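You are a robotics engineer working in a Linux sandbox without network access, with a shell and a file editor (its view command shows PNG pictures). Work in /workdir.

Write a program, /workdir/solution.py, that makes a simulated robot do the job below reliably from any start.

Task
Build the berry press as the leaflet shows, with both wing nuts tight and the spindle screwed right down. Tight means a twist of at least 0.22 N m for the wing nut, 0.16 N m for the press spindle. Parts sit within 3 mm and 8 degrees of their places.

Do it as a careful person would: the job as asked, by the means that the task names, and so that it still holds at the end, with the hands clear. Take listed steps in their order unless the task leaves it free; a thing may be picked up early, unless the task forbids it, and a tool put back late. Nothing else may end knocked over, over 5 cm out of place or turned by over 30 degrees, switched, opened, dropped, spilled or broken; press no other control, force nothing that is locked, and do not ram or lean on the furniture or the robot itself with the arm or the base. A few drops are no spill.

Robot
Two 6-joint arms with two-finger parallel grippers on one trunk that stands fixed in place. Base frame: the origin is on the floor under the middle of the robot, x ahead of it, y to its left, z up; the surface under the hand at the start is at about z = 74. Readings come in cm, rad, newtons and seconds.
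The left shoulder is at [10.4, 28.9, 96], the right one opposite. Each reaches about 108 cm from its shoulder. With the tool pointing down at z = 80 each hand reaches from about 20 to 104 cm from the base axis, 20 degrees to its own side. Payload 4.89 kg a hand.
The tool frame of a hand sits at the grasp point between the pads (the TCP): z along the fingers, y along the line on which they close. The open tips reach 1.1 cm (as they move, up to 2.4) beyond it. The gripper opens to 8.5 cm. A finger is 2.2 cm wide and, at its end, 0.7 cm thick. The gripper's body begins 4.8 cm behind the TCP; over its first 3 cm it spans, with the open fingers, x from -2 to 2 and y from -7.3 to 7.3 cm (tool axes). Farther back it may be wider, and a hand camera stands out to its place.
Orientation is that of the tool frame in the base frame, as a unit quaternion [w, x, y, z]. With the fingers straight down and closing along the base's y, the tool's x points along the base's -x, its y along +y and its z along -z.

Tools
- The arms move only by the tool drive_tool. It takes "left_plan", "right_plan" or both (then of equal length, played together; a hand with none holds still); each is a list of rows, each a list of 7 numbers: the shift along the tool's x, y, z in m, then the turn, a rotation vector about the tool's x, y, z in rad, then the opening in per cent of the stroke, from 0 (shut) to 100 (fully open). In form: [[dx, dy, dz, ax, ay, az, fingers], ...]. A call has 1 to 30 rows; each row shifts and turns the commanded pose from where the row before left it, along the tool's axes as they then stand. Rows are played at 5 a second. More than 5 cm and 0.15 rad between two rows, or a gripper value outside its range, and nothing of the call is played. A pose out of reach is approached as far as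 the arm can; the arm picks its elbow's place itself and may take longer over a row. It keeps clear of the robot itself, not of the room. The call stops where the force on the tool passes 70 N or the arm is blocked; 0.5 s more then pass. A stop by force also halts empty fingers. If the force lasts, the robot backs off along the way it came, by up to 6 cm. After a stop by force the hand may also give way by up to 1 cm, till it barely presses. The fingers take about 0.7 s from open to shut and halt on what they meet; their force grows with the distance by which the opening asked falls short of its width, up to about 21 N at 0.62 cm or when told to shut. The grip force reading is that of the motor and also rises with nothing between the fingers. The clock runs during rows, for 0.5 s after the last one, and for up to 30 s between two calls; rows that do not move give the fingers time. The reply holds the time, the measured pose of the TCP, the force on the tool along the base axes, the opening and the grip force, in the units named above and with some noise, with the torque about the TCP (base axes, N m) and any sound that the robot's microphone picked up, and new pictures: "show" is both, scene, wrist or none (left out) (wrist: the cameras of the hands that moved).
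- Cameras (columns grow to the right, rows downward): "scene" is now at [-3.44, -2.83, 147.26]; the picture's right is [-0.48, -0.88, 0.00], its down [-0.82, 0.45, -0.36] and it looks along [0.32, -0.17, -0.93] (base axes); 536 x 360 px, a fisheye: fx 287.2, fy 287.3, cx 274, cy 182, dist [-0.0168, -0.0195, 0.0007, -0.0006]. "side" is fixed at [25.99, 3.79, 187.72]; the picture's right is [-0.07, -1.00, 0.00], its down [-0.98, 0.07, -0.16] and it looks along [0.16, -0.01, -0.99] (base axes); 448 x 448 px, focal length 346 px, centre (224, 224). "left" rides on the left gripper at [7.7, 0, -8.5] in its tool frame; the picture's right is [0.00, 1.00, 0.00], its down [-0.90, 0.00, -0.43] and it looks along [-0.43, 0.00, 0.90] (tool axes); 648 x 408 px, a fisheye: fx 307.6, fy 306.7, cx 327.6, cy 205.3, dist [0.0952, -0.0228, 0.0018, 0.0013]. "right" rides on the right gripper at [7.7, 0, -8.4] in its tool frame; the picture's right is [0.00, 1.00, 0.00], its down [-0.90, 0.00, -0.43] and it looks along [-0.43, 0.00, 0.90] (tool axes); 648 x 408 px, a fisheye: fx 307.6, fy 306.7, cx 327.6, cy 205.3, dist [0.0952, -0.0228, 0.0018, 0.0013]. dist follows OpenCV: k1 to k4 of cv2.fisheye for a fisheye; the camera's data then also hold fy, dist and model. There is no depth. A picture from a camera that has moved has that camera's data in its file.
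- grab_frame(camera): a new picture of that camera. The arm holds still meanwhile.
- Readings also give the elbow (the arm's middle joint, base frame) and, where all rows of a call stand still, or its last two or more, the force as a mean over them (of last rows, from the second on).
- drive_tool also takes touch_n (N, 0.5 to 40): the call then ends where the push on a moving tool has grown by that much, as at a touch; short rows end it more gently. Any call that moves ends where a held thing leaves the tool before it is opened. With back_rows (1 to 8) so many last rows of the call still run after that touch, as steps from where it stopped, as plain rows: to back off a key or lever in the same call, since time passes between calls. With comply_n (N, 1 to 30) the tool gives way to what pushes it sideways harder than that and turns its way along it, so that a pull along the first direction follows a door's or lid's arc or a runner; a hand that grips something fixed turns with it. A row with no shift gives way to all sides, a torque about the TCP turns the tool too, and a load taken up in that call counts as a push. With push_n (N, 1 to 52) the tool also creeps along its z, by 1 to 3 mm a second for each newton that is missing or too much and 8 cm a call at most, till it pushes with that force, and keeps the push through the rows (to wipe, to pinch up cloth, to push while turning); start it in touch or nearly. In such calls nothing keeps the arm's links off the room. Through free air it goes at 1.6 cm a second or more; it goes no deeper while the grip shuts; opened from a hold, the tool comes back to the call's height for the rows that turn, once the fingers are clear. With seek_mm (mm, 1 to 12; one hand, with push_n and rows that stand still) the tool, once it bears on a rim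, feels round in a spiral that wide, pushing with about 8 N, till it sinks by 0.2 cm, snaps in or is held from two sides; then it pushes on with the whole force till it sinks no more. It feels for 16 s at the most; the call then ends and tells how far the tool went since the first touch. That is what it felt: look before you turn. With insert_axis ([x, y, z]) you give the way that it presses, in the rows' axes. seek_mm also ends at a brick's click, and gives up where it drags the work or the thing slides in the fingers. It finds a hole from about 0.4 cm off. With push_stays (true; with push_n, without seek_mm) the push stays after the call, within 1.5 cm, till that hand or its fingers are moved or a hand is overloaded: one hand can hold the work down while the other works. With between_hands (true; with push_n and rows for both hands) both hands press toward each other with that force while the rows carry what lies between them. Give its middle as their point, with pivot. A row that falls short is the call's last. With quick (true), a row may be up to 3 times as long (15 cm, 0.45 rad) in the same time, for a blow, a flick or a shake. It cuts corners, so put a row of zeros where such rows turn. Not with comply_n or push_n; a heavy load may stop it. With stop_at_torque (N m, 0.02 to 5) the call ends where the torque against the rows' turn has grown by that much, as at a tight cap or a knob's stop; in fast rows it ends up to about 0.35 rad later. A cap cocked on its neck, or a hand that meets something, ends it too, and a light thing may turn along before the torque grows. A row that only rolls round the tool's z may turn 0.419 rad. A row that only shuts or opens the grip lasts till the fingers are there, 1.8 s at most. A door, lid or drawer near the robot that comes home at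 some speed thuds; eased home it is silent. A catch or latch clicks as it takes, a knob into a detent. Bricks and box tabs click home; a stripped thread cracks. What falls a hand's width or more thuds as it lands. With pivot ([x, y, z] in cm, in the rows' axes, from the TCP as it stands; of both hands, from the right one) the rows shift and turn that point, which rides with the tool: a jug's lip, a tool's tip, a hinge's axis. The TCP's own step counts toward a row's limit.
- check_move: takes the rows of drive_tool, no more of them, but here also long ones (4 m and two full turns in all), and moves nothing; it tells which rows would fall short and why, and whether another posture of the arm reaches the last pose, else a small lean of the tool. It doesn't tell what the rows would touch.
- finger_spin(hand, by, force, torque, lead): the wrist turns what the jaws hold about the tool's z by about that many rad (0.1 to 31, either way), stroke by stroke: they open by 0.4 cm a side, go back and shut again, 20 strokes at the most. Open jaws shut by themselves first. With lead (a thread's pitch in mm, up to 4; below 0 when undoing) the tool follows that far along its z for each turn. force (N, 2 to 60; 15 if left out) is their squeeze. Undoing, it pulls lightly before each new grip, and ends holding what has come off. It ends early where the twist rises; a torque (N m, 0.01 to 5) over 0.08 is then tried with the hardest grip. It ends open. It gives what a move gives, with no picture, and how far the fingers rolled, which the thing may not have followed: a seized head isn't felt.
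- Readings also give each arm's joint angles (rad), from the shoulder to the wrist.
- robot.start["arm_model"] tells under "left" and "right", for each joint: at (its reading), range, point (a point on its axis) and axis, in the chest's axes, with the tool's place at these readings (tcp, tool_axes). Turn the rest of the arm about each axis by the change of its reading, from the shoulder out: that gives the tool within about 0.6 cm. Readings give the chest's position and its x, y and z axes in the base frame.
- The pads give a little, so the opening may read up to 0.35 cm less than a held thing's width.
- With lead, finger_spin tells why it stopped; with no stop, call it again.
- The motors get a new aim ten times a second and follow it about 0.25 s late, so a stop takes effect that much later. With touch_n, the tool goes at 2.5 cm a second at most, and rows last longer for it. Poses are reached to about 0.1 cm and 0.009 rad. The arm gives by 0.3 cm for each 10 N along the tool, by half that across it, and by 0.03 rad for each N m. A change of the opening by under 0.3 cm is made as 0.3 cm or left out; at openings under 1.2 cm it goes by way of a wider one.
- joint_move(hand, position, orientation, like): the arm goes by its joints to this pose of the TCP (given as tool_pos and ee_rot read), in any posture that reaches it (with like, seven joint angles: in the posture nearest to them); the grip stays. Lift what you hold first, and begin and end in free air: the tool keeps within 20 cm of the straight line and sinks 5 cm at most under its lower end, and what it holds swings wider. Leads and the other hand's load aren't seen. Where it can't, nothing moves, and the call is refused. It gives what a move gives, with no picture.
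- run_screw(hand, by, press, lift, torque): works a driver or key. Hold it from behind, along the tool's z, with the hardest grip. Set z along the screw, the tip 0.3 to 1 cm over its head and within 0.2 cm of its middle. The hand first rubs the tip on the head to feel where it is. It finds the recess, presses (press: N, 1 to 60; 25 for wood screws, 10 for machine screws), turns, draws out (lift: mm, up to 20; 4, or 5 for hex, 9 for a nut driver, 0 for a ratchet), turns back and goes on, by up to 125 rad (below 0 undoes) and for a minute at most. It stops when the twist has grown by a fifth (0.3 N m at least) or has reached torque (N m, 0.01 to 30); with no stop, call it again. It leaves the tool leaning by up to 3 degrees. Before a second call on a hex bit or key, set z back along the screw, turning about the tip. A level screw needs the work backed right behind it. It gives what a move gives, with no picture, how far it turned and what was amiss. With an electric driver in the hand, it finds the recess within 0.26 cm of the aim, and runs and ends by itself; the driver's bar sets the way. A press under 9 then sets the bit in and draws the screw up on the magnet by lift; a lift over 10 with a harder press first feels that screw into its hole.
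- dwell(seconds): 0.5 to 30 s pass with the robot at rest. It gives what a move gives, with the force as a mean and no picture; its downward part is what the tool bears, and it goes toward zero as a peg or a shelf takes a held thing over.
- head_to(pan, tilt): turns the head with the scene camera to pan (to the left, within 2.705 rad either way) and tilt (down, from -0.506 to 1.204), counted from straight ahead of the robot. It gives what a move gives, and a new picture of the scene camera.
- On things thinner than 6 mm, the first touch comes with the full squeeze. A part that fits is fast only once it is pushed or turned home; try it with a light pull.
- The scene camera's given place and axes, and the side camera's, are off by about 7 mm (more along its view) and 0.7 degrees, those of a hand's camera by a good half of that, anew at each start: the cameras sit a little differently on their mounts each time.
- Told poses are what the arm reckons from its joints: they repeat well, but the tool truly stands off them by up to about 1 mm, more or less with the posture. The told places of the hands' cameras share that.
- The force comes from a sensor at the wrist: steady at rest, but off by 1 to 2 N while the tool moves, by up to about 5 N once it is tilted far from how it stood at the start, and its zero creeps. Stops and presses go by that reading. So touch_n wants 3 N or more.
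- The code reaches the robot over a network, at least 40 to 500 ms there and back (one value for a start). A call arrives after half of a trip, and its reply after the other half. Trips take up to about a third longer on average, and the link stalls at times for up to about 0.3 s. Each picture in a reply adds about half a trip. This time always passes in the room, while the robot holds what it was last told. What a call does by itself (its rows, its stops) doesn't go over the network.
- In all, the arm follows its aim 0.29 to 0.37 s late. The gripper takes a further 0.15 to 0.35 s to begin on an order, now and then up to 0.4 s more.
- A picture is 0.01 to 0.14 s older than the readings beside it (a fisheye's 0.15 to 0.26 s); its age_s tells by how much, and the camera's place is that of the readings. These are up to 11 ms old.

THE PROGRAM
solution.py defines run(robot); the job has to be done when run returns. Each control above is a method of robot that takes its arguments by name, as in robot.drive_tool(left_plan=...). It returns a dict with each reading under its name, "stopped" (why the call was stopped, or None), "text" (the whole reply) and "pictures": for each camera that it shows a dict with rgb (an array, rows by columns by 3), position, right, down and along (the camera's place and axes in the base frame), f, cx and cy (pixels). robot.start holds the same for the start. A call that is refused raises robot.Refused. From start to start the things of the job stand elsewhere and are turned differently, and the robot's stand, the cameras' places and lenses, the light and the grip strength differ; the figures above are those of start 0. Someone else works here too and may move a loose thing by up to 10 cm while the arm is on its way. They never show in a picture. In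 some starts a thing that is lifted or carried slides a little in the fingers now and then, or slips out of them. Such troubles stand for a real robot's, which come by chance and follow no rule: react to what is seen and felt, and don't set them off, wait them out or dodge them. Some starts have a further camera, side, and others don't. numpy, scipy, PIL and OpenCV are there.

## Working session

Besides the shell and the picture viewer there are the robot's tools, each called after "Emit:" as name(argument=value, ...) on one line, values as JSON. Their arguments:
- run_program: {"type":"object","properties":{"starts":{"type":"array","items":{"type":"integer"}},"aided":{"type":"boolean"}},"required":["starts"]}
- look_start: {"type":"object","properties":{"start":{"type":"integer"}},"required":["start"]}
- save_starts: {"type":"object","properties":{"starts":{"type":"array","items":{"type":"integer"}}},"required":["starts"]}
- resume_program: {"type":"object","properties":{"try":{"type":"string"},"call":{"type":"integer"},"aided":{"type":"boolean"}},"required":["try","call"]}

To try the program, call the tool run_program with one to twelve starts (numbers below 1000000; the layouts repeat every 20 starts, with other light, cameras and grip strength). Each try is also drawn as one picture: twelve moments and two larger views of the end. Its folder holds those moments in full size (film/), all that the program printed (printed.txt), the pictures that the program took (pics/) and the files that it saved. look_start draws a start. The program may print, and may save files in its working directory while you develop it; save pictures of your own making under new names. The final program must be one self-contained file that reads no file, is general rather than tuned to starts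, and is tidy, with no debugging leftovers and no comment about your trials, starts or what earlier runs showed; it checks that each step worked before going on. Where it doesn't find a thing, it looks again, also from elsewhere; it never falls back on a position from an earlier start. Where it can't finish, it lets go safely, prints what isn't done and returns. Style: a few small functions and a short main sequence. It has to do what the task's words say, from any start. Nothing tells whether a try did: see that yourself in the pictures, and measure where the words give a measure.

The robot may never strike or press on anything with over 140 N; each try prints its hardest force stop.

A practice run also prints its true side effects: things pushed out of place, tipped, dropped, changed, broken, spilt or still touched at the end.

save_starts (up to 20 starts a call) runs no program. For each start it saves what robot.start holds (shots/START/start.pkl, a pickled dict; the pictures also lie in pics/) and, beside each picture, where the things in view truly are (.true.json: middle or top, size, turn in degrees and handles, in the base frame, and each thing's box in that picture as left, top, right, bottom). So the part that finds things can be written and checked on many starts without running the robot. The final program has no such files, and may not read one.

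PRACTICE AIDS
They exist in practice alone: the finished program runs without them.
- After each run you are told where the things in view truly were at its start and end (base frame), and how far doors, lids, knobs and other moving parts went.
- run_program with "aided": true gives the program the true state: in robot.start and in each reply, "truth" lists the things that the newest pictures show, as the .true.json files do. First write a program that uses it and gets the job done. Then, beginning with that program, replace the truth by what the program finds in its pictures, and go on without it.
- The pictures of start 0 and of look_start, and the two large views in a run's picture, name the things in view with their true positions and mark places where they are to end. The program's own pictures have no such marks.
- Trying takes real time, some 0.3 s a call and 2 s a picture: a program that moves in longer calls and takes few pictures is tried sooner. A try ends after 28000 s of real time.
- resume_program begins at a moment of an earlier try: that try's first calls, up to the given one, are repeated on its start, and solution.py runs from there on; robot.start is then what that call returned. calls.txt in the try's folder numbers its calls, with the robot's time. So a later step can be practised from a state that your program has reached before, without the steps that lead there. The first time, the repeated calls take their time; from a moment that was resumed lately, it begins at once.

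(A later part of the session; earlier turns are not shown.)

```bash
cd /workdir && cat src/c_shapes.py src/d_find.py
```

```text
# ---------------------------------------------------------------- the parts' edges
# An edge point is a row: its place, the edge's direction, and the way to its brighter side (or zeros).
# A shape gives a part's edge points in the part's own frame, as seen from the eye.

def line(start, end, count, bright=(0, 0, 0)):
    start, end = np.array(start, float), np.array(end, float)
    points = start + np.linspace(0, 1, count + 2)[1:-1, None] * (end - start)
    return np.hstack([points, np.tile(np.r_[unit(end - start), bright], (count, 1))])


def circle(centre, radius, count, inside=0):
    """inside is 1 where the inside is the brighter side, -1 where it is the darker."""
    angle = np.arange(count) * 2 * PI / count
    out = np.column_stack([np.cos(angle), np.sin(angle), 0 * angle])
    return np.hstack([centre + radius * out, np.cross(Z, out), -inside * out])


def rectangle(centre, half_x, half_y, counts, inside=0):
    x, y = half_x * X, half_y * Y
    return np.vstack([line(centre + s * a - b, centre + s * a + b, count, -inside * s * a)
                      for a, b, count in ((y, x, counts[0]), (x, y, counts[1])) for s in (1, -1)])


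def flanks(eye, foot, radius, height, count):
    """The two outlines of an upright cylinder."""
    toward = (eye - foot) * [1, 1, 0]
    cos = min(radius / (norm(toward) + 1e-9), 1.0)
    feet = [foot + radius * (cos * unit(toward) + s * np.sqrt(1 - cos ** 2) * np.cross(Z, unit(toward)))
            for s in (1, -1)]
    return np.vstack([line(point, point + height * Z, count) for point in feet])


def placed(pose, edges):
    return np.hstack([apply(pose, edges[:, :3]), edges[:, 3:6] @ pose[:3, :3].T, edges[:, 6:] @ pose[:3, :3].T])


def lying(shape, pose):
    """The shape as it is when its own frame has that pose."""
    return lambda eye: placed(pose, shape(apply(inv(pose), eye)))


def turned(eye, sections):
    """The visible edges of a stack of cylinders, each given by its foot, its top and its radius."""
    edges = np.vstack([edge for foot, top, radius in sections for edge in (
        flanks(eye, foot * Z, radius, top - foot, int(5 * (top - foot))),
        circle(foot * Z, radius, int(16 * radius)), circle(top * Z, radius, int(16 * radius)))])
    rays = edges[:, None, :3] + unit(eye - edges[:, None, :3]) * np.arange(0.2, 10, 0.2)[:, None]
    out, up = norm(rays[..., :2], axis=-1), rays[..., 2]
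    hidden = np.any([(foot < up) & (up < top) & (out < radius - 0.02) for foot, top, radius in sections], (0, 2))
    return edges[~hidden]


# The pan's origin is the middle of its platform, with the posts on its x axis.
PLATFORM, POST, SHOULDER, BEAM_TOP, STUD_TOP = 3.4, 10.4, 8.8, 10.55, 11.8
SLOTS = [turn(k * PI / 4 * Z) @ level(5.21 * X, PI / 2) for k in range(8)]
RACK_PLACES = [shift([x, y, 0]) for y in (2.6, -2.6) for x in (-7.5, -2.5, 2.5, 7.5)]


def slot_edges(eye):
    return np.vstack([placed(slot, rectangle(0 * Z, 1.85, 0.45, (8, 2), -1)) for slot in SLOTS])


def post_edges(eye):
    return np.vstack([edges for foot in (POST * X, -POST * X) for edges in (
        flanks(eye, foot, 0.8, SHOULDER, 10), circle(foot + SHOULDER * Z, 0.8, 14),
        flanks(eye, foot + SHOULDER * Z, 0.4, 3, 6))])


def pan_edges(eye):
    rim = [circle(-0.69 * Z, 8.5, 50, 1), circle(-0.69 * Z, 8.1, 50, -1)]
    return np.vstack([slot_edges(eye)[::2], post_edges(eye), *rim])


def rack_edges(eye):
    return rectangle(2.35 * Z, 10.4, 4.4, (30, 16), 1)


def stave_edges(eye):
    """A stave seen edge on. Its origin is where it is gripped, 1.3 below the middle of its top."""
    near = np.sign(eye[0])
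    ends = [line([x * near, -0.3, z], [x * near, 0.3, z], 8) for x, z in ((1.76, -6.63), (-1.76, 1.27))]
    return np.vstack(ends + [line([1.75 * near, y, -6.7], [1.75 * near, y, 1.3], 14) for y in (0.4, -0.4)])


def stave_outline(eye):
    middle, sides = -2.7 * Z, np.diag([1.78, 0.39, 3.98])
    return np.vstack([line(middle + a + b - side, middle + a + b + side, int(3 * side[k]) + 1)
                      for k, side in enumerate(sides)
                      for a in (sides[k - 1], -sides[k - 1]) for b in (sides[k - 2], -sides[k - 2])
                      if ((eye - middle - a) @ a > 0) != ((eye - middle - b) @ b > 0)])


def stave_top_edges(eye):
    return rectangle(8.55 * Z, 1.77, 0.39, (12, 4))


def plate_edges(eye):
    return np.vstack([circle(1.35 * Z, 4.37, 70, 1), circle(1.45 * Z, 1.83, 24, -1), circle(5.55 * Z, 1.05, 16)])


def hoop_edges(eye):
    return np.vstack([circle(1.8 * Z, 6.36, 70, 1), circle(1.8 * Z, 4.91, 60, -1)])


def beam_edges(eye):
    return np.vstack([rectangle(1.75 * Z, 11.98, 1.48, (30, 4), 1), circle(2.17 * Z, 0.78, 14, -1),
                      circle(2.17 * Z, 1.34, 18)] + [circle([x, 0, 1.75], 0.49, 14, -1) for x in (POST, -POST)])


def nut_edges(eye):
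    return np.vstack([circle(1.26 * Z, 0.43, 14, -1), circle(1.26 * Z, 0.85, 20)]
                     + [rectangle(np.array([x, 0, 2.13]), 0.42, 0.19, (3, 1)) for x in (1.6, -1.6)])


def nut_side_edges(eye):
    wing = np.array([[0.95, 0, 0.33], [1.5, 0, 0.5], [2.2, 0, 1.35], [1.9, 0, 2.1], [1.2, 0, 2.1], [0.87, 0, 1.3]])
    wing = np.vstack([line(start, end, 3) for start, end in zip(wing, wing[1:])])
    return np.vstack([turned(eye, [(0, 1.26, 0.9)]), wing, placed(turn(PI * Z), wing)])


def spindle_edges(eye):
    """The spindle's origin is the middle of its knob."""
    edges = turned(eye, [(-6.75, -3.9, 0.42), (-3.9, -1.87, 0.54), (-1.87, -0.8, 1.03), (-0.8, 0.9, 2.03)])
    return edges[(abs(edges[:, 2]) > 0.79)]


def block_edges(eye):
    return np.vstack([circle(5.6 * Z, 0.71, 16, -1), rectangle(5.6 * Z, 2.8, 2.8, (10, 10), 1)])


# ---------------------------------------------------------------- finding things on the table

CELL = 0.25
GRID = np.stack(np.meshgrid(np.arange(14, 90, CELL), np.arange(-68, 68, CELL), TABLE, indexing="ij"), -1)[:, :, 0]

# How a thing looks from above: its edges, and a blot of one colour at some height over the table,
# which looks the same again after a turn by the period. A sure sighting has at least the merit.
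Looks = namedtuple("Looks", "name edges colour height period merit blot")


def disc(x, y, radius, hole=-1.0):
    return (hole < np.hypot(x, y)) & (np.hypot(x, y) < radius)


def box(x, y, half_x, half_y):
    return (abs(x) < half_x) & (abs(y) < half_y)


def tipped(position, tilt):
    """The pose of a part that has tipped over about its x axis, with its top toward -x."""
    return shift(position) @ turn(-tilt * Y) @ turn(PI / 2 * Z)


SPINDLE_LYING, SPINDLE_STANDING = shift(2.42 * Z) @ turn(1.26 * Y), shift(7.5 * Z)
NUT_TIPPED = {1.57: tipped([1.6, 0, 0.93], 1.57), 2.1: tipped([1.38, 0, 1.38], 2.1)}
STAVE_FALLEN = [tipped([-2.7, 0, support + 0.39], PI / 2) for support in (0, 2.35)]

PAN = Looks("pan", lying(pan_edges, shift(PLATFORM * Z)), "blue", 2.7, PI, 0.3,
            lambda x, y: disc(x, y, 8.5) | box(x, y, 11.8, 1.5))
RACK = Looks("rack", rack_edges, "any", 2.4, PI, 0.35, lambda x, y: box(x, y, 10.4, 4.4))
BLOCK = Looks("block", block_edges, "any", 5.6, PI / 2, 0.4, lambda x, y: box(x, y, 2.8, 2.8))
PLATE = Looks("plate", plate_edges, "pale", 1.3, 0.1, 0.4, lambda x, y: disc(x, y, 4.4, 1.8))
HOOP = Looks("hoop", hoop_edges, "pale", 1.8, 0.1, 0.3, lambda x, y: disc(x, y, 6.4, 4.9))
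BEAM = Looks("beam", beam_edges, "wood", 1.7, PI, 0.35, lambda x, y: box(x, y, 12, 1.5))
NUT = Looks("wing nut", nut_edges, "brass", 1.3, PI, 0.4, lambda x, y: disc(x, y, 0.95) | box(x, y, 2.2, 0.3))
SPINDLE = Looks("spindle", lying(spindle_edges, SPINDLE_LYING), "red", 2.4, 2 * PI, 0.15,
                lambda x, y: box(x, y, 1.2, 2.3) | box(x + 1.2, y, 0.9, 1.1))
SPINDLE_IN_BLOCK = Looks("spindle", lying(spindle_edges, SPINDLE_STANDING), "red", 8.2, 0.1, 0.2,
                         lambda x, y: disc(x, y, 2.2))
TIPPED_NUTS = [Looks("wing nut", lying(nut_side_edges, rest), "brass", 1.0, 2 * PI, 0.4,
                     lambda x, y: box(x - 1, y, 0.8, 0.9) | disc(x - 0.2, abs(y) - 1.55, 0.75))
               for rest in NUT_TIPPED.values()]
FALLEN_STAVES = [Looks("stave", lying(stave_outline, rest), "oak", rest[2, 3], PI, 0.6,
                       lambda x, y: box(x, y, 4, 1.8)) for rest in STAVE_FALLEN]
ALL_LOOKS = [PAN, RACK, BLOCK, PLATE, HOOP, BEAM, NUT, SPINDLE, SPINDLE_IN_BLOCK, *TIPPED_NUTS, *FALLEN_STAVES]


def top_view(views, height):
    """The colours at that height as seen from above, as multiples of the table's colour."""
    points, total, weights = GRID + height * Z, 1e-30, 1e-30
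    for view in views:
        seen = view.shows(points)
        rgb = cv2.remap(view.rgb, view.project(points).astype(np.float32), None, cv2.INTER_LINEAR) + 8.0
        weight = (seen * unit(at(view.pose) - points)[..., 2] ** 60)[..., None]
        total, weights = total + weight * rgb / np.median(rgb[seen], axis=0), weights + weight
    return total / weights


def colours(rgb):
    red, yellow = np.log(rgb[..., 0] / rgb[..., 1]), np.log(rgb[..., 1] / rgb[..., 2])
    raw = {"blue": -red - yellow - 0.2, "wood": red + yellow - 0.15, "oak": red + yellow - 0.22,
           "pale": (rgb.max(-1) - 1.4) / 2, "brass": 1.3 * yellow - 0.12, "red": red - 2 * np.maximum(yellow - 0.1, 0) - 0.15}
    raw["any"] = np.max(list(raw.values()), axis=0)
    return {name: np.clip(4 * value, 0, 1).astype(np.float32) for name, value in raw.items()}


def blots(views, looks):
    """The poses on the table at which the thing's blot shows with bare table round it, and how well."""
    tints = colours(top_view(views, looks.height))
    yaws, scores = np.arange(0, looks.period, PI / 24), []
    x, y = np.mgrid[-14:14.1:CELL, -14:14.1:CELL]
    for yaw in yaws:
        inside = looks.blot(x * np.cos(yaw) + y * np.sin(yaw), y * np.cos(yaw) - x * np.sin(yaw))
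        around = binary_dilation(inside, iterations=5) & ~binary_dilation(inside)
        scores.append(cv2.filter2D(tints[looks.colour], -1, inside / inside.sum())
                      - cv2.filter2D(tints["any"], -1, around / around.sum()))
    best, yaw = np.max(scores, axis=0), yaws[np.argmax(scores, axis=0)]
    peaks = zip(*np.nonzero((best == grey_dilation(best, 21)) & (best > 0.15)))
    return [(level(GRID[peak], yaw[peak]), best[peak]) for peak in sorted(peaks, key=lambda peak: -best[peak])[:5]]


def sightings(views, name, sureness=1.0):
    """How and where the thing shows on the table, by both its blot and its edges; the best first."""
    found = []
    for looks in filter(lambda looks: looks.name == name, ALL_LOOKS):
        for pose, score in blots(views, looks):
            view = max(views, key=lambda view: unit(at(view.pose) - at(pose))[2] ** 3
                       * view.shows(apply(pose, outline(looks.edges, view, pose)[:, :3])).mean())
            pose, share = fit([view], looks.edges, pose, [0.5, 0.5, 0.1, 0, 0, 0.12])
            found.append((score * share / looks.merit, looks, pose))
    found.sort(key=lambda item: -item[0])
    return [(looks, pose) for k, (merit, looks, pose) in enumerate(found)
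            if merit > sureness and all(distance(pose, better) > 2.5 for *_, better in found[:k])]


def solve_mount(views, pan):
    """The camera's mount and the pan's pose with which the pan's slots match in all the views."""
    poses = [fit([view], pan_edges, pan, [0.6, 0.6, 0.6, 0.01, 0.01, 0.05])[0] for view in views]
    state = np.r_[np.zeros(6), at(pan), yaw_of(pan)]

    def gaps(state):
        for view in views:
            view.pose = view.told @ nudge(state[:6])
        pose = level(state[6:9], state[9])
        return np.hstack([np.sum(normal * (view.project(apply(pose, points)) - found), 1)[strength > 0.3]
                          for view, (points, found, normal, strength) in zip(views, seen)])

    for _ in range(3):
        seen = [nearest_edges(view, outline(slot_edges, view, pose), pose, 2) for view, pose in zip(views, poses)]
        state = least_squares(gaps, state, loss="cauchy", f_scale=0.4, x_scale="jac").x
        poses = [level(state[6:9], state[9])] * len(views)
    if np.sum(abs(gaps(state)) < 0.7) < 110 * len(views):
        raise Failed("the pan's slots don't match from all sides")
    pans = [poses[0] @ turn(k * PI / 4 * Z) for k in range(4)]
    return nudge(state[:6]), max(pans, key=lambda pose: sum(match(view, post_edges, pose) for view in views))
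```

```bash
cd /workdir && cat src/e_hand.py src/f_parts.py
```

```text
# ---------------------------------------------------------------- the arms

TRAVEL = 101.0
STROKE = 8.5


class Hand:
    """One arm: its readings, the pose it was last told (aim), and its camera's mount."""

    def __init__(self, robot, side):
        self.robot, self.side = robot, side
        model = robot.start["arm_model"][side]
        self.base = np.array(model["point"][0])
        self.offset = (model["tcp"] - self.base) @ model["axis"][1]
        self.home = pointing([42, np.sign(self.base[1]) * 48, 106])
        self.mount, self.pan, self.held, self.gap = np.eye(4), None, None, STROKE
        self.read(robot.start)
        self.aim = self.pose

    def read(self, reply):
        w, x, y, z = reply[self.side + "_ee_rot"]
        self.pose = shift(reply[self.side + "_tool_pos"]) @ turn(Rotation.from_quat([x, y, z, w]).as_rotvec())
        self.opening = reply[self.side + "_gripper_width"]
        self.force = np.array(reply.get(self.side + "_mean force", reply[self.side + "_ft_force"]))
        self.moment = np.array(reply[self.side + "_moment"])
        self.stopped = reply.get("stopped")

    def holds(self):
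        return self.gap == 0 and self.opening > 0.4

    def bearing(self, pose):
        """The tool's yaw at which the wrist is in the middle of its range there."""
        x, y, _ = at(pose) - self.base
        return np.arctan2(y, x) - np.arcsin(self.offset / max(np.hypot(x, y), 25))

    def roll(self, pose):
        return wrap(yaw_of(pose) - self.bearing(pose))

    def rows(self, poses, step, bend=0.145):
        """Rows from the aim through the poses, turning the way that the wrist can go."""
        rows, last = [], self.aim
        for start, end in zip([self.aim, *poses], poses):
            swing = self.bearing(end) + self.roll(end) - self.bearing(start) - self.roll(start)
            lean = rotvec_of(inv(turn(swing * Z) @ start) @ end)
            count = int(max(distance(start, end) / step, (abs(swing) + norm(lean)) / bend)) + 1
            for part in np.arange(1, count + 1) / count:
                pose = turn(part * swing * Z) @ start @ turn(part * lean)
                pose[:3, 3] = at(start) + part * (at(end) - at(start))
                change, last = inv(last) @ pose, pose
                rows.append([*at(change) / 100, *rotvec_of(change)])
        return rows

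    def plan(self, rows):
        return {self.side + "_plan": [[*map(float, row), min(100.0, 100.0 * self.gap / STROKE)] for row in rows]}

    def play(self, rows, **options):
        """Plays rows, and tells whether they ran to their end."""
        for first in range(0, len(rows), 30):
            self.read(self.robot.drive_tool(**self.plan(rows[first:first + 30]), **options))
            if self.stopped:
                self.aim = self.pose
                return False
        return True

    def move(self, *poses, step=4.5, **options):
        """Goes through the poses, and tells whether it got to the last one."""
        there = self.play(self.rows(poses, step), **options) and distance(self.pose, poses[-1]) < 0.5
        self.aim = poses[-1] if there else self.pose
        miss = inv(self.aim) @ self.pose
        self.aim = self.aim @ nudge(0.3 * np.r_[at(miss), rotvec_of(miss)])
        return there

    def route(self, pose):
        """Up, across above everything on the table, and down."""
        return raised(self.aim, max(TRAVEL, self.aim[2, 3])), raised(pose, max(TRAVEL, pose[2, 3])), pose

    def reaches(self, pose):
        return "short" not in self.robot.check_move(**self.plan(self.rows(self.route(pose), 30, 0.8)))["text"]

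    def first_in_reach(self, poses):
        return next(filter(self.reaches, poses), None)

    def travel(self, pose):
        if not self.move(*self.route(pose)) and (self.stopped or not self.move(pose)):
            raise Failed(f"the {self.side} hand was stopped or lost its load on the way")

    def twist(self, angle, per_row=0.41, lead=0.0, **options):
        """Turns clockwise about the tool's axis, sinking by the lead for each turn; tells whether it got through."""
        count = int(abs(angle) / per_row) + 1
        sink = lead * angle / (2 * PI)
        self.aim = self.aim @ level(sink * Z, angle)
        return self.play([np.r_[sink / 100 * Z, angle * Z] / count] * count, **options)

    def rest(self):
        self.play(np.zeros((2, 6)))

    def jaws(self, gap):
        self.gap = gap
        self.play(np.zeros((1, 6)))

    def look(self):
        picture = self.robot.grab_frame(camera=self.side)["pictures"][self.side]
        return View(picture, self.pose, self.opening, self.mount)

    def go_home(self):
        if distance(self.aim, self.home) > 1:
            self.travel(self.home)


def clearance(tool, gap, points):
    """How near the points come to the gripper, taken as a stack of boxes, on its way down to that pose."""
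    local = apply(inv(tool), np.vstack([points - up * Z for up in (0, 1, 2, 3.5, 5, 7, 10)]))
    boxes = [(-1.1, 1.1, gap / 2 + 1.3, -2, tip_reach(gap)), (-1.9, 1.9, min(gap / 2 + 3.4, 7.3), -4, -1.5),
             (-2, 2, 6.3 + gap / 8.5, -9, -4), (-5.6, 9.5, 4, -14, -8.3), (-6, 6, 6, -30, -14)]
    return min(norm(local - np.clip(local, [back, -half, top], [front, half, tip]), axis=1).min()
               for back, front, half, top, tip in boxes)


# ---------------------------------------------------------------- how each part is held and put in

# A way to hold a part: the tool's pose over its spot, the width between the pads and how unwelcome it is.
# A makeshift grasp serves only to set the part aside, in the given pose, for a better one.
Grasp = namedtuple("Grasp", "pose width cost aside")

# A part as it lies. rest: its pose on the spot where it was sighted; turns: how many ways round it is the same;
# slack: how it may slide in the fingers; room: how much wider than the part the jaws open;
# tint: a mix of the colour channels in which its outline stands out while it is held.
Part = namedtuple("Part", "looks rest edges turns grasps slack heights room tint", defaults=[np.eye(3)])

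# Heights over a part's place: where it is looked at, where it begins to go in, where it counts as in,
# and how far the hand lowers it at the most.
Heights = namedtuple("Heights", "hover entry inside lowest", defaults=[-0.3])


def grasp(point, width, depth, yaw=0.0, pitch=0.0, cost=0.0, aside=None):
    """The pads close on the point, with the finger tips that far beyond it."""
    pose = pointing(point, yaw, pitch) @ shift((depth - tip_reach(width)) * Z)
    return Grasp(pose, width, cost + 10 * (aside is not None), aside)


def low_grasp(x, support, width, yaw, pitch, aside):
    """A leaning grasp with the finger tips just clear of the support."""
    point = [x, 0, support + 0.15 + 1.1 * np.sin(abs(pitch))]
    return grasp(point, width, 0, yaw, pitch, 8 * abs(abs(pitch) - 0.6), aside)


UPRIGHT, IN_RACK = np.eye(4), shift(7.3 * Z)
RACKED_STAVE = Part(RACK._replace(name="stave", edges=stave_top_edges), IN_RACK, stave_edges, 2,
                    [grasp(7.3 * Z, 0.8, 1.2)], [0.15, 0.05, 0.4, 0.005, 0.04, 0.005], Heights(9, 2, 1),
                    room=1.6, tint=np.outer([1, 0, -0.85], [1, 1, 1]))
STAVES = [Part(looks, rest, stave_outline, 2,
               [low_grasp(-2.3, rest[2, 3] - 0.39, 3.56, yaw, np.cos(yaw) * pitch, IN_RACK)
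                for yaw in (0, PI) for pitch in (0.45, 0.6, 0.8)],
               [0.05, 0.2, 0.3, 0.06, 0.005, 0.005], Heights(5, 2, 1), room=1.6)
          for looks, rest in zip(FALLEN_STAVES, STAVE_FALLEN)]
PLATES = [Part(PLATE, UPRIGHT, plate_edges, 12,
               [grasp(4.5 * Z, 2.2, 1.3, pitch=pitch, cost=-5 * pitch) for pitch in (0, -0.25, -0.5)],
               [0.2, 0.05, 0.3, 0.01, 0.1, 0], Heights(8, 6, 1), room=1.8)]
HOOPS = [Part(HOOP, UPRIGHT, hoop_edges, 12, [grasp([0, side, 1.8], 1.5, 1.5) for side in (-5.6, 5.6)],
              [0.2, 0.05, 0.3, 0.03, 0.05, 0], Heights(4, 1.5, 1.3, 0.85), room=1.8)]
BEAMS = [Part(BEAM, UPRIGHT, beam_edges, 2,
              [grasp([x, 0, 1.6], 3, 1.35, cost=abs(x + 2.5)) for x in (-2.5, -3.5, -1)]
              + [grasp([x, 0, 1.6], 3, 1.35, cost=abs(x), aside=UPRIGHT) for x in (-5, 5, 2.5)],
              [0.3, 0.05, 0.3, 0.005, 0.05, 0.01], Heights(5, 3, 1), room=1.8)]
NUTS = [Part(NUT, UPRIGHT, nut_edges, 2,
             [grasp(1.6 * Z, 4.4, 1.35, PI / 2)]
             + [grasp(1.6 * Z, width, 1.35 - 0.7 * abs(pitch), yaw, pitch, 2 * abs(pitch), UPRIGHT)
                for width, yaw in ((4.4, PI / 2), (1.85, 0)) for pitch in (0, -0.3, 0.3, -0.55, 0.55, -0.8)],
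             [0.15, 0.05, 0.2, 0.01, 0.1, 0.05], Heights(2, 0.45, 0.9), room=1.4)]
NUTS += [NUTS[0]._replace(looks=looks, rest=rest, edges=nut_side_edges, turns=1,
                          grasps=[low_grasp(0.8, 0, 4.3, 0, 0.6, tipped(0 * Z, tilt - 1.7))]
                          + [low_grasp(0, 0, 4.3, yaw, 0, rest) for yaw in (0, PI)])
         for looks, (tilt, rest) in zip(TIPPED_NUTS, NUT_TIPPED.items())]
SPINDLES = [Part(SPINDLE, SPINDLE_LYING, spindle_edges, 1,
                 [grasp(2.45 * Z, 4.8, 1.3, 0, pitch, 1.9 + 3 * pitch) for pitch in (-0.63, -0.45, -0.3)]
                 + [grasp([x, 0, 2.45 + 0.3 * x], width, depth, yaw, 0, abs(x) / 2, SPINDLE_LYING)
                    for x, width, depth in ((0, 4.8, 1.3), (1, 4.8, 1.3), (-1, 4.8, 1.3), (-3.5, 1.1, 0.8))
                    for yaw in (0, PI)]
                 + [Grasp(SPINDLE_LYING @ turn(-PI / 2 * Y) @ pointing(3.6 * Z, yaw), 1.8, 11, SPINDLE_LYING)
                    for yaw in (PI / 2, -PI / 2)],
                 [0.15, 0.05, 0.15, 0.01, 0.08, 0], Heights(5.3, 3.3, 1.6), room=1.6)]
SPINDLES += [SPINDLES[0]._replace(looks=SPINDLE_IN_BLOCK, rest=SPINDLE_STANDING, turns=12,
                                  grasps=[grasp(7.5 * Z, 4.8, 1.0)])]
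```

```bash
cd /workdir && cat src/g_job.py
```

```text
# ---------------------------------------------------------------- keeping track of the table

SURVEY_SPOTS = {"left": [(66, 12), (46, 24)], "right": [(44, -24), (64, -44)]}
# Views of the pan: how far beyond its middle and how high over it, the tool's yaw and its pitch.
PAN_VIEWS = [(3, 26, 0, 0), (-6, 17, 0, 0.5), (3, 16, -1.2, 0), (3, 16, -2.4, 0), (3, 16, 0, 0),
             (3, 16, 1.2, 0), (3, 16, 2.4, 0), (5, 17, 1.8, -0.45)]


class Bench:
    """The two hands, and what is known of the things on the table."""

    def __init__(self, robot):
        self.hands = [Hand(robot, "left"), Hand(robot, "right")]
        self.loose = {"pan": 1, "rack": 1, "block": 1, "plate": 1, "hoop": 1, "beam": 1, "wing nut": 2, "spindle": 1}
        self.seen, self.built, self.surveys = {}, [(pan_edges, np.eye(4))], 0

    def call(self, hand):
        """Sends the other hand out of the way."""
        self.hands[hand is self.hands[0]].go_home()
        return hand

    def nearest_hands(self, pose):
        return sorted(self.hands, key=lambda hand: norm(hand.base - at(pose)))

    def survey(self):
        """Looks over the whole table, each time from somewhat other places."""
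        views, aside = [], 5 * np.sin(self.surveys * np.array([1.3, 2.2, 0]))
        for hand in self.hands:
            hand.gap = STROKE
            for x, y in SURVEY_SPOTS[hand.side]:
                self.call(hand).travel(pointing([x, y, 107] + aside, 0, -0.44))
                views.append(hand.look())
        self.seen = {name: sightings(views, name, 0.5)[:count] for name, count in self.loose.items() if count}
        self.surveys += 1

    def sight(self, name):
        """Yields how and where such things lie, each made sure of from right above it."""
        for _, guess in self.seen.get(name, []):
            hand = self.call(self.nearest_hands(guess)[0])
            above = hand.first_in_reach(level(at(guess), hand.bearing(guess)) @ pointing([out, 0, 20], 0, pitch)
                                        for out, pitch in ((6, -0.44), (2, 0)))
            if above is not None:
                hand.travel(above)
                hand.jaws(STROKE)
                yield from [find for find in sightings([hand.look()], name) if distance(find[1], guess) < 3][:1]

    def seek(self, *names):
        """Yields such things; asked for more than were seen, it looks round anew."""
        for attempt in range(6):
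            if attempt:
                self.survey()
            for name in names:
                yield from self.sight(name)
        raise Failed(f"there is no {names[0]} to be seen and taken")

    def obstacles(self, target):
        """Points on all things but the one at the target."""
        things = [(shape, self.hands[0].pan @ place) for shape, place in self.built]
        things += [(looks.edges, pose) for finds in self.seen.values() for looks, pose in finds
                   if distance(pose, target) > 2]
        return np.vstack([apply(pose, shape(np.array([1.0, 1.0, 99.0]))[:, :3]) for shape, pose in things])

    def frame_edges(self, eye):
        """The edges of those parts of the press that have no play."""
        return np.vstack([lying(shape, place)(eye) for shape, place in self.built if shape in (pan_edges, beam_edges)])

    def add(self, part, spot, place):
        """Notes that the part from the spot is now on the press."""
        self.built.append((part.edges, place))
        name = part.looks.name
        self.loose[name] -= 1
        self.seen[name] = [find for find in self.seen.get(name, []) if distance(find[1], spot) > 2]


def measure_pan(bench):
    """Finds the pan, and with each hand its exact pose and the mount of that hand's camera."""
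    pan = next(bench.seek("pan"))[1] @ shift(PLATFORM * Z)
    for hand in reversed(bench.hands):
        centre, views = level(at(pan), bench.call(hand).bearing(pan)), []
        hand.travel(centre @ pointing([3, 0, 26]))
        for out, up, yaw, pitch in PAN_VIEWS:
            hand.move(centre @ turn(yaw * Z) @ pointing([out, 0, up], 0, pitch))
            views.append(hand.look())
        hand.mount, hand.pan = solve_mount(views, pan)
        pan = hand.pan
    bench.loose["pan"] = 0
    bench.survey()


def follow_press(bench, hand):
    """Looks at the press from above and, if it has shifted, notes its new pose; gives the view."""
    hand.travel(level(at(hand.pan), hand.bearing(hand.pan)) @ pointing([3, 0, 24]))
    view = hand.look()
    _, unmoved = fit([view], bench.frame_edges, hand.pan, [0.03, 0.03, 0.05, 0, 0, 0.002])
    pose, share = fit([view], bench.frame_edges, hand.pan, [1, 1, 0.05, 0, 0, 0.1])
    way = raised(pose, hand.pan[2, 3]) @ inv(hand.pan)
    if share > max(0.3, 1.5 * unmoved):
        for each in bench.hands:
            each.pan = way @ each.pan
    return view


# ---------------------------------------------------------------- picking and placing

def choose_grasp(bench, part, spot, mishaps):
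    """The hand, a grasp with room for its gripper, and the spot turned to suit; after mishaps it tries others."""
    points = bench.obstacles(spot)
    poses = [spot @ turn(2 * PI * k / part.turns * Z) for k in range(part.turns)]
    ways = [(pose, hold, clearance(pose @ hold.pose, hold.width + part.room, points))
            for pose in poses for hold in part.grasps]
    for hand in bench.nearest_hands(spot):
        costs = [hold.cost + abs(hand.roll(pose @ hold.pose)) + 2 * max(1.5 - room, 0) for pose, hold, room in ways]
        costs += np.random.default_rng(mishaps).uniform(0, 6 * max(mishaps - 1, 0), len(costs))
        for pose, hold, room in (ways[k] for k in np.argsort(costs)):
            if room > 0.3 and bench.call(hand).reaches(pose @ hold.pose):
                return hand, hold, pose
    raise Failed(f"there is no room to grip the {part.looks.name}")


def pick(hand, part, hold, spot):
    """Takes the part from the spot, after a last look from close by."""
    hand.gap = hold.width + part.room
    hand.travel(shift(3.8 * Z) @ spot @ hold.pose)
    spot, share = fit([hand.look()], part.looks.edges, spot, [0.1, 0.1, 0.03, 0, 0, 0.02])
    if share < 0.3 or not hand.move(shift(3.5 * Z) @ spot @ hold.pose, spot @ hold.pose, step=0.5, touch_n=5):
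        raise Failed(f"the {part.looks.name} is no longer where it was")
    hand.jaws(0)
    if abs(hand.opening - hold.width) > 0.3:
        hand.jaws(hold.width + part.room)
        raise Failed(f"the fingers missed the {part.looks.name}")
    hand.held = inv(hand.pose) @ spot @ part.rest
    hand.move(shift(3 * Z) @ hand.aim, step=1)


def let_go(hand, room):
    hand.jaws(hand.opening + room)
    hand.move(shift(5 * Z) @ hand.aim, step=2)


def best_goal(bench, hand, places):
    """Of equally good places in the pan's frame, the one that the hand gets to most easily."""
    points = bench.obstacles(hand.pose)

    def cost(place):
        tool = hand.pan @ place @ inv(hand.held)
        return abs(hand.roll(tool)) + max(1 - clearance(tool, hand.opening, points), 0)

    for place in sorted(places, key=cost):
        if hand.reaches(hand.pan @ place @ inv(hand.held)):
            return hand.pan @ place
    raise Failed("its place is out of reach")


def went_in(hand, part, goal):
    return (inv(goal) @ hand.pose @ hand.held)[2, 3] < part.heights.inside


POKES = [(0, 0), (0, 0), (0, 1), (0, -1), (1, 0), (-1, 0), (1.3, 1.3), (-1.3, -1.3), (-1.3, 1.3), (1.3, -1.3)]


def look_at_held(hand, part, held, pose):
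    """Sees how the part sits in the fingers, from here and from the pose, so against two backgrounds."""
    first = hand.look()
    hand.move(pose)
    second = hand.look()
    if not hand.holds():
        raise Failed(f"the {part.looks.name} slipped out")
    for view in (first, second):
        view.pose, view.tool, view.smooth = second.pose, second.tool, np.maximum(view.smooth @ part.tint, 0) + 0.004
    found, share = fit([first, second], part.edges, hand.pose @ held, part.slack)
    hand.held = inv(hand.pose) @ found if share > 0.3 else held


def insert(hand, part, goal, is_in=went_in, push=8):
    """Lowers the held part into its place; where it catches, looks again and tries a little to the side."""
    held, heights = hand.held, part.heights
    over = shift(heights.hover * Z) @ goal @ inv(held)
    hand.travel(shift(5 * Z) @ over)
    for poke in POKES:
        look_at_held(hand, part, held, over)
        tool = goal @ shift(0.12 * np.r_[poke, 0]) @ inv(hand.held)
        hand.move(shift((heights.entry + 0.7) * Z) @ tool, step=2)
        hand.move(shift(heights.lowest * Z) @ tool, step=0.25, touch_n=push)
        if hand.holds() and is_in(hand, part, goal):
            return
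        hand.move(raised(hand.aim, over[2, 3]), shift(5 * Z) @ over, step=2)
    raise Failed(f"the {part.looks.name} doesn't go in")


def lay_in(hand, part, goal, **options):
    insert(hand, part, goal, **options)
    let_go(hand, 0.7 * part.room)
    return goal


def free_spots(bench, part, spot):
    """Roomy spots on the table, those near the part's spot first; for a stave, the rack's places."""
    if part.looks.name == "stave":
        return [rack @ place @ way for _, rack in bench.seen["rack"] for place in RACK_PLACES for way in around(0 * Z, 2)]
    points, own = bench.obstacles(spot)[::3], part.looks.edges(99 * Z)[::4, :3]

    def cost(other):
        gaps = norm(apply(other, own)[:, None, :2] - points[:, :2], axis=-1)
        crowding = max(np.max(6 + (points[:, 2] - TABLE) / 2 - gaps), 0)
        return distance(spot, other) + 2 * abs(yaw_of(inv(spot) @ other)) + 10 * crowding

    places = np.mgrid[40:60:4, -52:53:4, TABLE:TABLE + 1].reshape(3, -1).T
    return sorted((way @ turn(yaw_of(spot) * Z) for place in places for way in around(place, 8)), key=cost)[:80]


def set_aside(bench, hand, part, spot, pose):
    points = bench.obstacles(spot)
    tools = [other @ pose @ inv(hand.held) for other in free_spots(bench, part, spot)]
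    tool = hand.first_in_reach(tool for tool in tools if clearance(tool, STROKE, points) > 1)
    if tool is None:
        raise Failed(f"there is no room to set the {part.looks.name} aside")
    lay_in(hand, part, tool @ hand.held, push=4)


def check_seat(bench, hand, part, place):
    """Makes sure, from close by and from above, that the part sits in its place on the press."""
    views = [hand.look(), follow_press(bench, hand)]
    for some in (views[:1], views[1:], views):
        pose, share = fit(some, part.edges, hand.pan @ place, [0.1, 0.1, 0.2, 0.02, 0.02, 0.03])


def mount(bench, parts, finds, places, put_in):
    """Takes the next part that is found and puts it in one of the places; after a mishap it begins anew."""
    for mishaps, (looks, spot) in enumerate(finds):
        part = next(part for part in parts if part.looks is looks)
        try:
            hand, hold, spot = choose_grasp(bench, part, spot, mishaps)
            pick(hand, part, hold, spot)
            if hold.aside is not None:
                set_aside(bench, hand, part, spot, hold.aside)
                continue
            place = inv(hand.pan) @ put_in(hand, part, best_goal(bench, hand, places))
            check_seat(bench, hand, part, place)
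            return bench.add(part, spot, place)
        except Failed as mishap:
            print(f"Trying again: {mishap}.")
            for hand in filter(Hand.holds, bench.hands):
                lay_in(hand, part, spot @ part.rest, push=4)
                follow_press(bench, hand)


# ---------------------------------------------------------------- screwing

def thread_caught(hand, *_):
    """Turns the held part under a light push, and feels whether it then withstands a pull."""
    hand.twist(hand.roll(hand.aim) + 2.4, 0.26, push_n=3, stop_at_torque=0.2)
    hand.aim = raised(hand.aim, hand.pose[2, 3])
    for _ in range(6):
        hand.move(shift(0.12 * Z) @ hand.aim)
        hand.rest()
        if hand.force[2] < -4:
            hand.move(shift(-0.12 * Z) @ hand.aim)
            return True
    return False


def tighten(hand, torque):
    """Grips firmly and turns on in small steps till the part withstands the torque; tells whether it does."""
    if hand.gap > 0:
        hand.twist(-0.25)
        hand.jaws(0)
    for _ in range(30):
        hand.twist(0.025)
        first = hand.moment[2]
        hand.rest()
        if min(first, hand.moment[2]) >= torque:
            return True
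    return False


def screw_down(hand, position, span, gap, lead, torque, back):
    """Turns the part under the hand by half turns, with the jaws at that gap, till it is tight."""
    for _ in range(20):
        hand.jaws(span + 1.4)
        hand.twist(-back)
        hand.move(pointing(position, yaw_of(hand.aim)))
        unloaded = hand.moment[2]
        hand.jaws(gap)
        while hand.roll(hand.aim) > -1.5:
            ran_free = hand.twist(hand.roll(hand.aim) + 1.6, 0.112, lead, stop_at_torque=0.1)
            if not ran_free and tighten(hand, unloaded + torque):
                let_go(hand, span + 1.4 - hand.opening)
                return
        back = PI + 0.15
    raise Failed("it doesn't get tight")


# ---------------------------------------------------------------- the steps of the leaflet

def stave_finds(bench):
    """The places in the rack in turn, and before each further round a stave that has fallen."""
    bench.loose["stave"] = len(SLOTS)
    for looks, spot in bench.seek("stave", "rack"):
        yield from [(RACKED_STAVE.looks, spot @ place) for place in RACK_PLACES] if looks is RACK else [(looks, spot)]


def set_staves(bench):
    """The slots beside the posts come first, with the hand leaning so that it clears the post."""
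    finds, leaning = stave_finds(bench), RACKED_STAVE._replace(grasps=[grasp(7.3 * Z, 0.8, 1.2, pitch=0.5)])
    for slot, part in zip((0, 4, 1, 2, 3, 5, 6, 7), [leaning] * 2 + [RACKED_STAVE] * 6):
        mount(bench, [part, *STAVES], finds, SLOTS[slot] @ around(4.7 * Z, 2), lay_in)


def hoop_went_on(hand, part, goal):
    """Where the hoop's far side catches on a stave, it tips in the fingers."""
    pose, _ = fit([hand.look()], hoop_edges, hand.pose @ hand.held, part.slack)
    return went_in(hand, part, goal) and norm(pose[:2, 2]) < 0.035


def slip_hoop_on(hand, part, goal):
    """The hoop slides the last bit by itself, as the inner finger would pinch a stave."""
    return lay_in(hand, part, goal, is_in=hoop_went_on, push=4)


def screw_nut_on(hand, part, goal):
    """The nut is started by its wing tips; then the half open fingers drive its wings like a fork."""
    insert(hand, part, goal, is_in=thread_caught, push=3)
    seat = at(raised(goal, hand.pan[2, 3] + BEAM_TOP))
    screw_down(hand, seat + 3.0 * Z, 4.4, 2.6, 0.0, 0.29, back=4.1)
    return level(seat, yaw_of(hand.pose) + 0.83)


def screw_spindle_in(hand, part, goal):
    """The spindle is stood in the ring by a leaning hand, and then gripped anew from above."""
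    seat = shift(-1.6 * Z) @ lay_in(hand, part, goal)
    hand.move(pointing(at(seat) + 8 * Z, hand.bearing(seat) + 1.6))
    screw_down(hand, at(seat) + 1.4 * Z, 4.8, 0.0, 0.4, 0.25, back=0.0)
    return seat


def step(parts, position, ways, put_in):
    """The step that brings a part to that position on the press, any of so many ways round."""
    return lambda bench: mount(bench, parts, bench.seek(parts[0].looks.name), around(position, ways), put_in)


STEPS = [("finding the pan", measure_pan),
         ("staves", set_staves),
         ("plate", step(PLATES, 0 * Z, 12, lay_in)),
         ("hoop", step(HOOPS, 4.5 * Z, 2, slip_hoop_on)),
         ("beam", step(BEAMS, SHOULDER * Z, 2, lay_in)),
         ("first wing nut", step(NUTS, [POST, 0, STUD_TOP - 0.45], 36, screw_nut_on)),
         ("second wing nut", step(NUTS, [-POST, 0, STUD_TOP - 0.45], 36, screw_nut_on)),
         ("spindle", step(SPINDLES, 14.45 * Z, 24, screw_spindle_in))]


def run(robot):
    bench = Bench(robot)
    for done, (name, do) in enumerate(STEPS):
        try:
            do(bench)
        except (Failed, robot.Refused) as failure:
            print(f"Stopped at '{name}': {failure}. Not done:", ", ".join(name for name, _ in STEPS[done:]))
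            break
    else:
        print("The press is built.")
    for hand in bench.hands:
        hand.move(*hand.route(hand.home))
```

```bash
cd /workdir && cat dev/dbg.py dev/drop.py dev/sm.py dev/fv.py dev/dv.py dev/t13.py dev/t15.py dev/ed.py; ls runs; ls runs/022
```

```text
# ---- debug wrappers
import sys as _sys, pickle as _pickle
np.set_printoptions(precision=2, suppress=True, linewidth=200)
_D = {'truth': [], 'n': 0, 't': 0, 'log': open('log.txt', 'w'), 'fits': [], 'hand': None}
def _log(*a): print('%6.1f' % _D['t'], *a, file=_D['log'], flush=True)
def _six(T): return np.r_[at(T), np.degrees(rotvec_of(T))].round(2)
class _Robot:
    def __init__(s, r): s.r = r; s.start = r.start; s.Refused = r.Refused
    def __getattr__(s, name):
        def call(**kw):
            out = getattr(s.r, name)(**kw); _D['n'] += 1
            if out.get('truth'): _D['truth'] = out['truth']
            _D['t'] = out.get('time_s', _D['t'])
            if name == 'check_move' and 'short' in out['text']: _log('   check:', out['text'][:130])
            elif name == 'drive_tool':
                extra = [l[:110] for l in out['text'].split('\n') if l[:5] not in ('left_', 'right', 'left ', 'chest', 'head ', 'time_') and 'changed by as much' not in l]
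                if extra: _log('   #%d' % _D['n'], extra)
            return out
        return call
def _near(pose):
    if not _D['truth']: return ''
    t = min(_D['truth'], key=lambda t: norm(t['centre'] - at(pose)) + 99 * (t['name'] == 'press pan'))
    return 'T %s %s %s %s' % (t['name'].split()[-1], t['centre'], t['yaw'], t['tilt'])
_fit0 = fit
def fit(views, shape, guess, slack):
    pose, share = _fit0(views, shape, guess, slack); who = _sys._getframe(1).f_code.co_name.replace('look_at_held', 'insert')
    if who not in ('sightings', 'solve_mount', '<listcomp>'):
        _log('  fit', who, shape.__name__, 'v%d' % views[-1].n, _six(inv(guess) @ pose), '%.2f' % share, at(pose), _near(pose) if who != 'pick' else '')
        _D['fits'].append((who, shape.__name__, views[-1].n, views[-1].side, views[-1].tool, views[-1].opening, views[-1].pose, guess, pose, share, _D['hand'].pan))
        _pickle.dump(_D['fits'], open('fits.pkl', 'wb'))
    return pose, share
_look0 = Hand.look
def _look(self):
    v = _look0(self); v.n = _D['k'] = _D.get('k', -1) + 1; v.side = self.side; _D['hand'] = self; return v
Hand.look = _look
def _wrap(name, after=None):
    f = globals()[name]
    def g(*a, **k):
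        try: out = f(*a, **k)
        except Failed as e: _log(name, 'FAILED', e, '#%d' % _D['n']); raise
        if after: _log(name, '#%d' % _D['n'], after(out, *a))
        return out
    globals()[name] = g
_NAMES = {v: k for k, v in list(globals().items()) if isinstance(v, Looks)}
_wrap('pick', lambda o, h, p, g, s: (p.looks.name, h.side, h.opening, round(float(g.cost), 1)))
_wrap('sightings', lambda o, v, l, *a: '%s v%d %s' % (l, v[-1].n, [np.r_[ALL_LOOKS.index(k), at(p)[:2], np.degrees(yaw_of(p))].round(1).tolist() for k, p in o]))
_wrap('solve_mount', lambda o, *a: '%s %s' % (_six(o[0]), _six(o[1])))
_wrap('went_in', lambda o, h, p, goal: '%s %s %s F %s' % (p.looks.name, o, _six(inv(goal) @ h.pose @ h.held), h.force))
insert.__defaults__ = tuple(went_in if callable(d) else d for d in insert.__defaults__)
_wrap('thread_caught', lambda o, h, p, goal: '%s %s' % (o, _six(inv(goal) @ h.pose @ h.held)))
_wrap('tighten', lambda o, h, t: '%s %s' % (o, _D.pop('m', None)))
_rest0 = Hand.rest
def _rest(self):
    _rest0(self)
    if _sys._getframe(1).f_code.co_name == 'tighten': _D.setdefault('m', []).append(float(self.moment[2]))
    else: _log('   force', self.force)
Hand.rest = _rest
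for _n in ('set_aside', 'screw_down'): _wrap(_n, lambda o, *a: '')
for _n in ('insert', 'choose_grasp', 'best_goal', 'mount', 'check_seat'): _wrap(_n)
_run0 = run
def run(robot):
    _run0(_Robot(robot)); _log('end')

# ---- practice only: lets parts fall, to exercise the recoveries
_pick1 = pick
def pick(hand, part, hold, spot):
    _pick1(hand, part, hold, spot)
    rng = _D.setdefault('rng', np.random.default_rng(int(abs(hand.pan[0, 3]) * 1e4)))
    plan = _D.setdefault('plan', {n: (rng.integers(8) if n == 'stave' else 0) for n in _DROPS})
    plan[part.looks.name] = plan.get(part.looks.name, -1) - 1
    if plan[part.looks.name] == -1:
        up = rng.uniform(0, 6)
        hand.move(shift(np.r_[rng.normal(size=2) * .25, up]) @ hand.aim @ turn(rng.normal(size=3) * .06))
        hand.jaws(hand.opening + 1.5); hand.move(shift(9 * Z) @ hand.aim); hand.jaws(0); _log('DROPPED', part.looks.name, up)
import sys,glob,re
import numpy as np
for d in sorted(glob.glob(f'/workdir/runs/{sys.argv[1]}_*'), key=lambda d:int(d.split('start')[1])):
    out=[]
    for l in open(d+'/log.txt'):
        if 'went_in' in l:
            v=np.array(re.search(r'\[(.*?)\]',l).group(1).split(),float); nm=l.split()[3]
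            out.append((nm[:2] if 'True' in l else '')+('(%.1f)'%v[2] if 'False' in l or v[2]>.4 else '')+(' ' if 'True' in l else ''))
        elif 'thread_caught' in l: out.append('nut ' if 'True' in l else '(n)')
        elif 'tighten' in l:
            m=eval(l[l.index('['):]); out.append('T%d:%.2f/%.2f '%(len(m),m[-1],max(m)))
        elif 'FAILED' in l: out.append('<'+' '.join(l.split()[3:6]+l.split()[-2:])+'> ')
        elif 'set_aside' in l: out.append('aside ')
    print(d.split('_')[1][5:], ''.join(out)[:600])
# usage: fv.py out.png who shape rundirs...   (draws logged fits)
exec(open('/workdir/dev/dv.py').read())
def logged(d, who=None, shape=None):
    fs = [f for f in sorted(glob.glob(d + '/pics/*.png')) if '/000_' not in f]
    for w, sh, n, side, tool, opening, vpose, guess, pose, share, pan in pickle.load(open(d + '/fits.pkl', 'rb')):
        if who in (None, w) and shape in (None, sh):
            v = View(loadpic(fs[n]), tool, opening, np.eye(4)); v.pose = vpose; v.n = n; v.side = side; v.path = fs[n]; v.pan = pan
            yield w, sh, v, guess, pose, share
import sys, glob, json, pickle, time
from PIL import Image
src = ''.join(open(f).read() for f in sorted(glob.glob('/workdir/src/*.py')))
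exec(compile(src, 'solution', 'exec'))
np.set_printoptions(precision=3, suppress=True, linewidth=200)
def loadpic(path):
    d = json.load(open(path.replace('.png', '.json'))); d['rgb'] = np.array(Image.open(path).convert('RGB')); return d
def mkview(path, opening, mount, start=0):
    side = 'left' if 'left' in path else 'right'
    st = pickle.load(open(f'/workdir/shots/{start}/start.pkl', 'rb'))
    tool0 = pointing(st[side + '_tool_pos']); v0 = View(st['pictures'][side], tool0, 8.5, np.eye(4))
    v = View(loadpic(path), tool0, opening, mount); v.tool = v.told @ inv(v0.told) @ tool0
    return v
def draw(view, shape, pose, size=480, pad=25, guess=None):
    e = outline(shape, view, pose)
    pts, found, normal, st = nearest_edges(view, e, pose, 2)
    uv = view.project(apply(pose, pts)); gap = np.sum(normal * (found - uv), 1)
    if len(uv) == 0: uv = np.array([[0, 0], [647, 407.]]); gap = st = np.zeros(2)
    lo, hi = uv.min(0) - pad, uv.max(0) + pad; c = (lo + hi) / 2; s = size / max(hi - lo)
    M = np.array([[-s, 0, size / 2 + s * c[0]], [0, -s, size / 2 + s * c[1]]])
    im = cv2.warpAffine((255 * (view.rgb / 255) ** .75).astype(np.uint8), M, (size, size), flags=cv2.INTER_CUBIC)
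    for p, g, t in zip(uv, gap, st):
        q = M @ np.r_[p, 1]; cv2.circle(im, tuple(np.rint(q * 16).astype(int)), 24, (0, 255, 0) if t > .3 and abs(g) < .9 else (255, 0, 255), -1, cv2.LINE_AA, 4)
    return im
def label(im, t):
    cv2.putText(im, t, (3, 14), 0, .45, (0, 0, 0), 3); cv2.putText(im, t, (3, 14), 0, .45, (255, 255, 0), 1); return im
def save(name, ims, cols=4):
    h = max(i.shape[0] for i in ims); w = max(i.shape[1] for i in ims)
    M = np.zeros((h * ((len(ims) + cols - 1) // cols), w * min(cols, len(ims)), 3), np.uint8)
    for k, i in enumerate(ims):
        if i.ndim == 2: i = np.dstack([i] * 3)
        M[(k // cols) * h:(k // cols) * h + i.shape[0], (k % cols) * w:(k % cols) * w + i.shape[1]] = i
    Image.fromarray(M).save('/workdir/dev/' + name)
def six(T): return np.r_[at(T), np.degrees(rotvec_of(T))].round(2)
def startno(d): return int(d.rstrip('/').split('start')[-1].split('/')[0])
def views_of(d, opening=8.5, mounts={}):
    fs = [f for f in sorted(glob.glob(d + '/pics/*.png')) if '/000_' not in f]
    return [mkview(f, opening, mounts.get('left' if 'left' in f else 'right', np.eye(4)), startno(d) % 20) for f in fs]
def truths(d):
    out = {}
    for t in json.load(open(d + '/truth.json')): out.setdefault(t['name'], []).append(t)
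    return out
exec(open('/workdir/dev/dv.py').read())
import re
def mounts_of(d):
    ms=[np.array(re.search(r'\[(.*?)\]',l)[1].split(),float) for l in open(d+'/log.txt') if 'solve_mount' in l]
    return {s:nudge(np.r_[m[:3],np.radians(m[3:])]) for s,m in zip(('right','left'),ms)}
CASES=[('022_start62',(25.7,-25.9)),('022_start63',(40.5,-33.1)),('022_start66',(48.1,-26)),('022_start73',(37.6,-39.4)),('019_start53',(37.8,-35.4)),('022_start68',(24.1,-6.8)),('022_start69',(29.1,1.1))]
def last_views(d,n):
    d='runs/'+d; m=mounts_of(d); fs=[f for f in sorted(glob.glob(d + '/pics/*.png'),key=lambda f:int(f.split('/')[-1].split('_')[0]))][-n:]
    return [mkview(f,8.5,m['left' if 'left' in f else 'right'],startno(d)%20) for f in fs]
if __name__=='__main__':
  ims=[]
  for d,p in CASES:
    P=np.r_[p,74.9]; V=[v for v in last_views(d,16) if v.shows(P[None])[0]]
    V=sorted(V,key=lambda v:norm(at(v.pose)-P))
    for v in V[:2]:
        c=v.project(P[None])[0]; r=307*4/norm(at(v.pose)-P); s=130/r
        im=cv2.warpAffine((255*(v.rgb/255)**.7).astype(np.uint8),np.array([[-s,0,130+s*c[0]],[0,-s,130+s*c[1]]]),(260,260),flags=cv2.INTER_CUBIC)
        ims.append(label(im,d[-2:]+' %s'%(at(v.pose)-P).round(0)))
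  save('o.png',ims[::2]+ims[1::2],7)
__name__='x'
exec(open('/workdir/dev/t13.py').read())
__name__='__main__'
def raw(views,name):
    out=[]
    for k,looks in enumerate(ALL_LOOKS):
        if looks.name!=name: continue
        for pose,score in blots(views,looks):
            view = max(views, key=lambda view: unit(at(view.pose) - at(pose))[2] ** 3 * view.shows(apply(pose, outline(looks.edges, view, pose)[:, :3])).mean())
            pose,share=fit([view],looks.edges,pose,[0.5, 0.5, 0.1, 0, 0, 0.12]); out.append((score*share,score,share,k,pose,view))
    return sorted(out,key=lambda o:-o[0])
def fmt(o): return 'L%d %.2f=%.2f*%.2f@%.0f,%.0f'%(o[3],*o[:3],*at(o[4])[:2])
def job(c):
    d,p=c; P=np.r_[p,74.9]; V=[v for v in last_views(d,16) if v.shows(P[None])[0] and at(v.pose)[2]>100]
    v=min(V,key=lambda v:norm(at(v.pose)-P)); R=raw([v],'wing nut'); print(d,[fmt(o) for o in R[:5]])
    return [label(draw(v,ALL_LOOKS[o[3]].edges,o[4],200,10),fmt(o)[:18]) for o in R[:3]]
def job2(s):
    d=f'runs/018_start{s}'; left,rack,pan,mounts=pickle.load(open(d+'/fallen.pkl','rb'))
    V=views_of(d,mounts=mounts); ims=[]
    for vs in (V[-9:-5],V[-4:-3]):
        R=raw(vs,'stave'); print(s,left[0]['centre'],left[0]['tilt'],[fmt(o) for o in R[:4]]); o=R[0]
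        ims.append(label(draw(o[5],ALL_LOOKS[o[3]].edges,o[4],200,20),str(s)+fmt(o)[:18]))
    return ims
if sys.argv[0].endswith('t15.py'):
  from multiprocessing import Pool
  save('o.png',sum(Pool(2).map(job,CASES[:5]),[])+sum(Pool(2).map(job2,(11,12,14,15,16,17,18,19)),[]),8)
def sub(path, a, b, n=1):
    path = '/workdir/' + path
    s=open(path).read(); assert s.count(a)>=1, (path,a); open(path,'w').write(s.replace(a,b) if n==0 else s.replace(a,b,n))
002_start0
003_start0
004_start0
005_start0
006_start0
007_start0
008_start0
009_start0
010_start0
011_start0
012_start0
013_start20
013_start21
013_start22
013_start23
013_start24
013_start25
013_start26
013_start27
013_start28
013_start29
014_start22
015_start30
015_start31
015_start32
015_start33
015_start34
015_start35
015_start36
015_start37
015_start38
015_start39
015_start41
015_start49
016_start0
016_start1
016_start13
016_start2
016_start3
016_start4
016_start5
016_start6
016_start7
016_start8
017_start0
017_start1
017_start2
017_start3
017_start4
017_start5
017_start6
017_start7
017_start8
017_start9
018_start10
018_start11
018_start12
018_start14
018_start15
018_start16
018_start17
018_start18
018_start19
019_start50
019_start51
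019_start52
019_start53
019_start54
019_start55
019_start56
019_start57
019_start58
019_start59
020_start53
021_start53
022_start60
022_start61
022_start62
022_start63
022_start66
022_start68
022_start69
022_start73
023_start53ls: cannot access 'runs/022': No such file or directory
```

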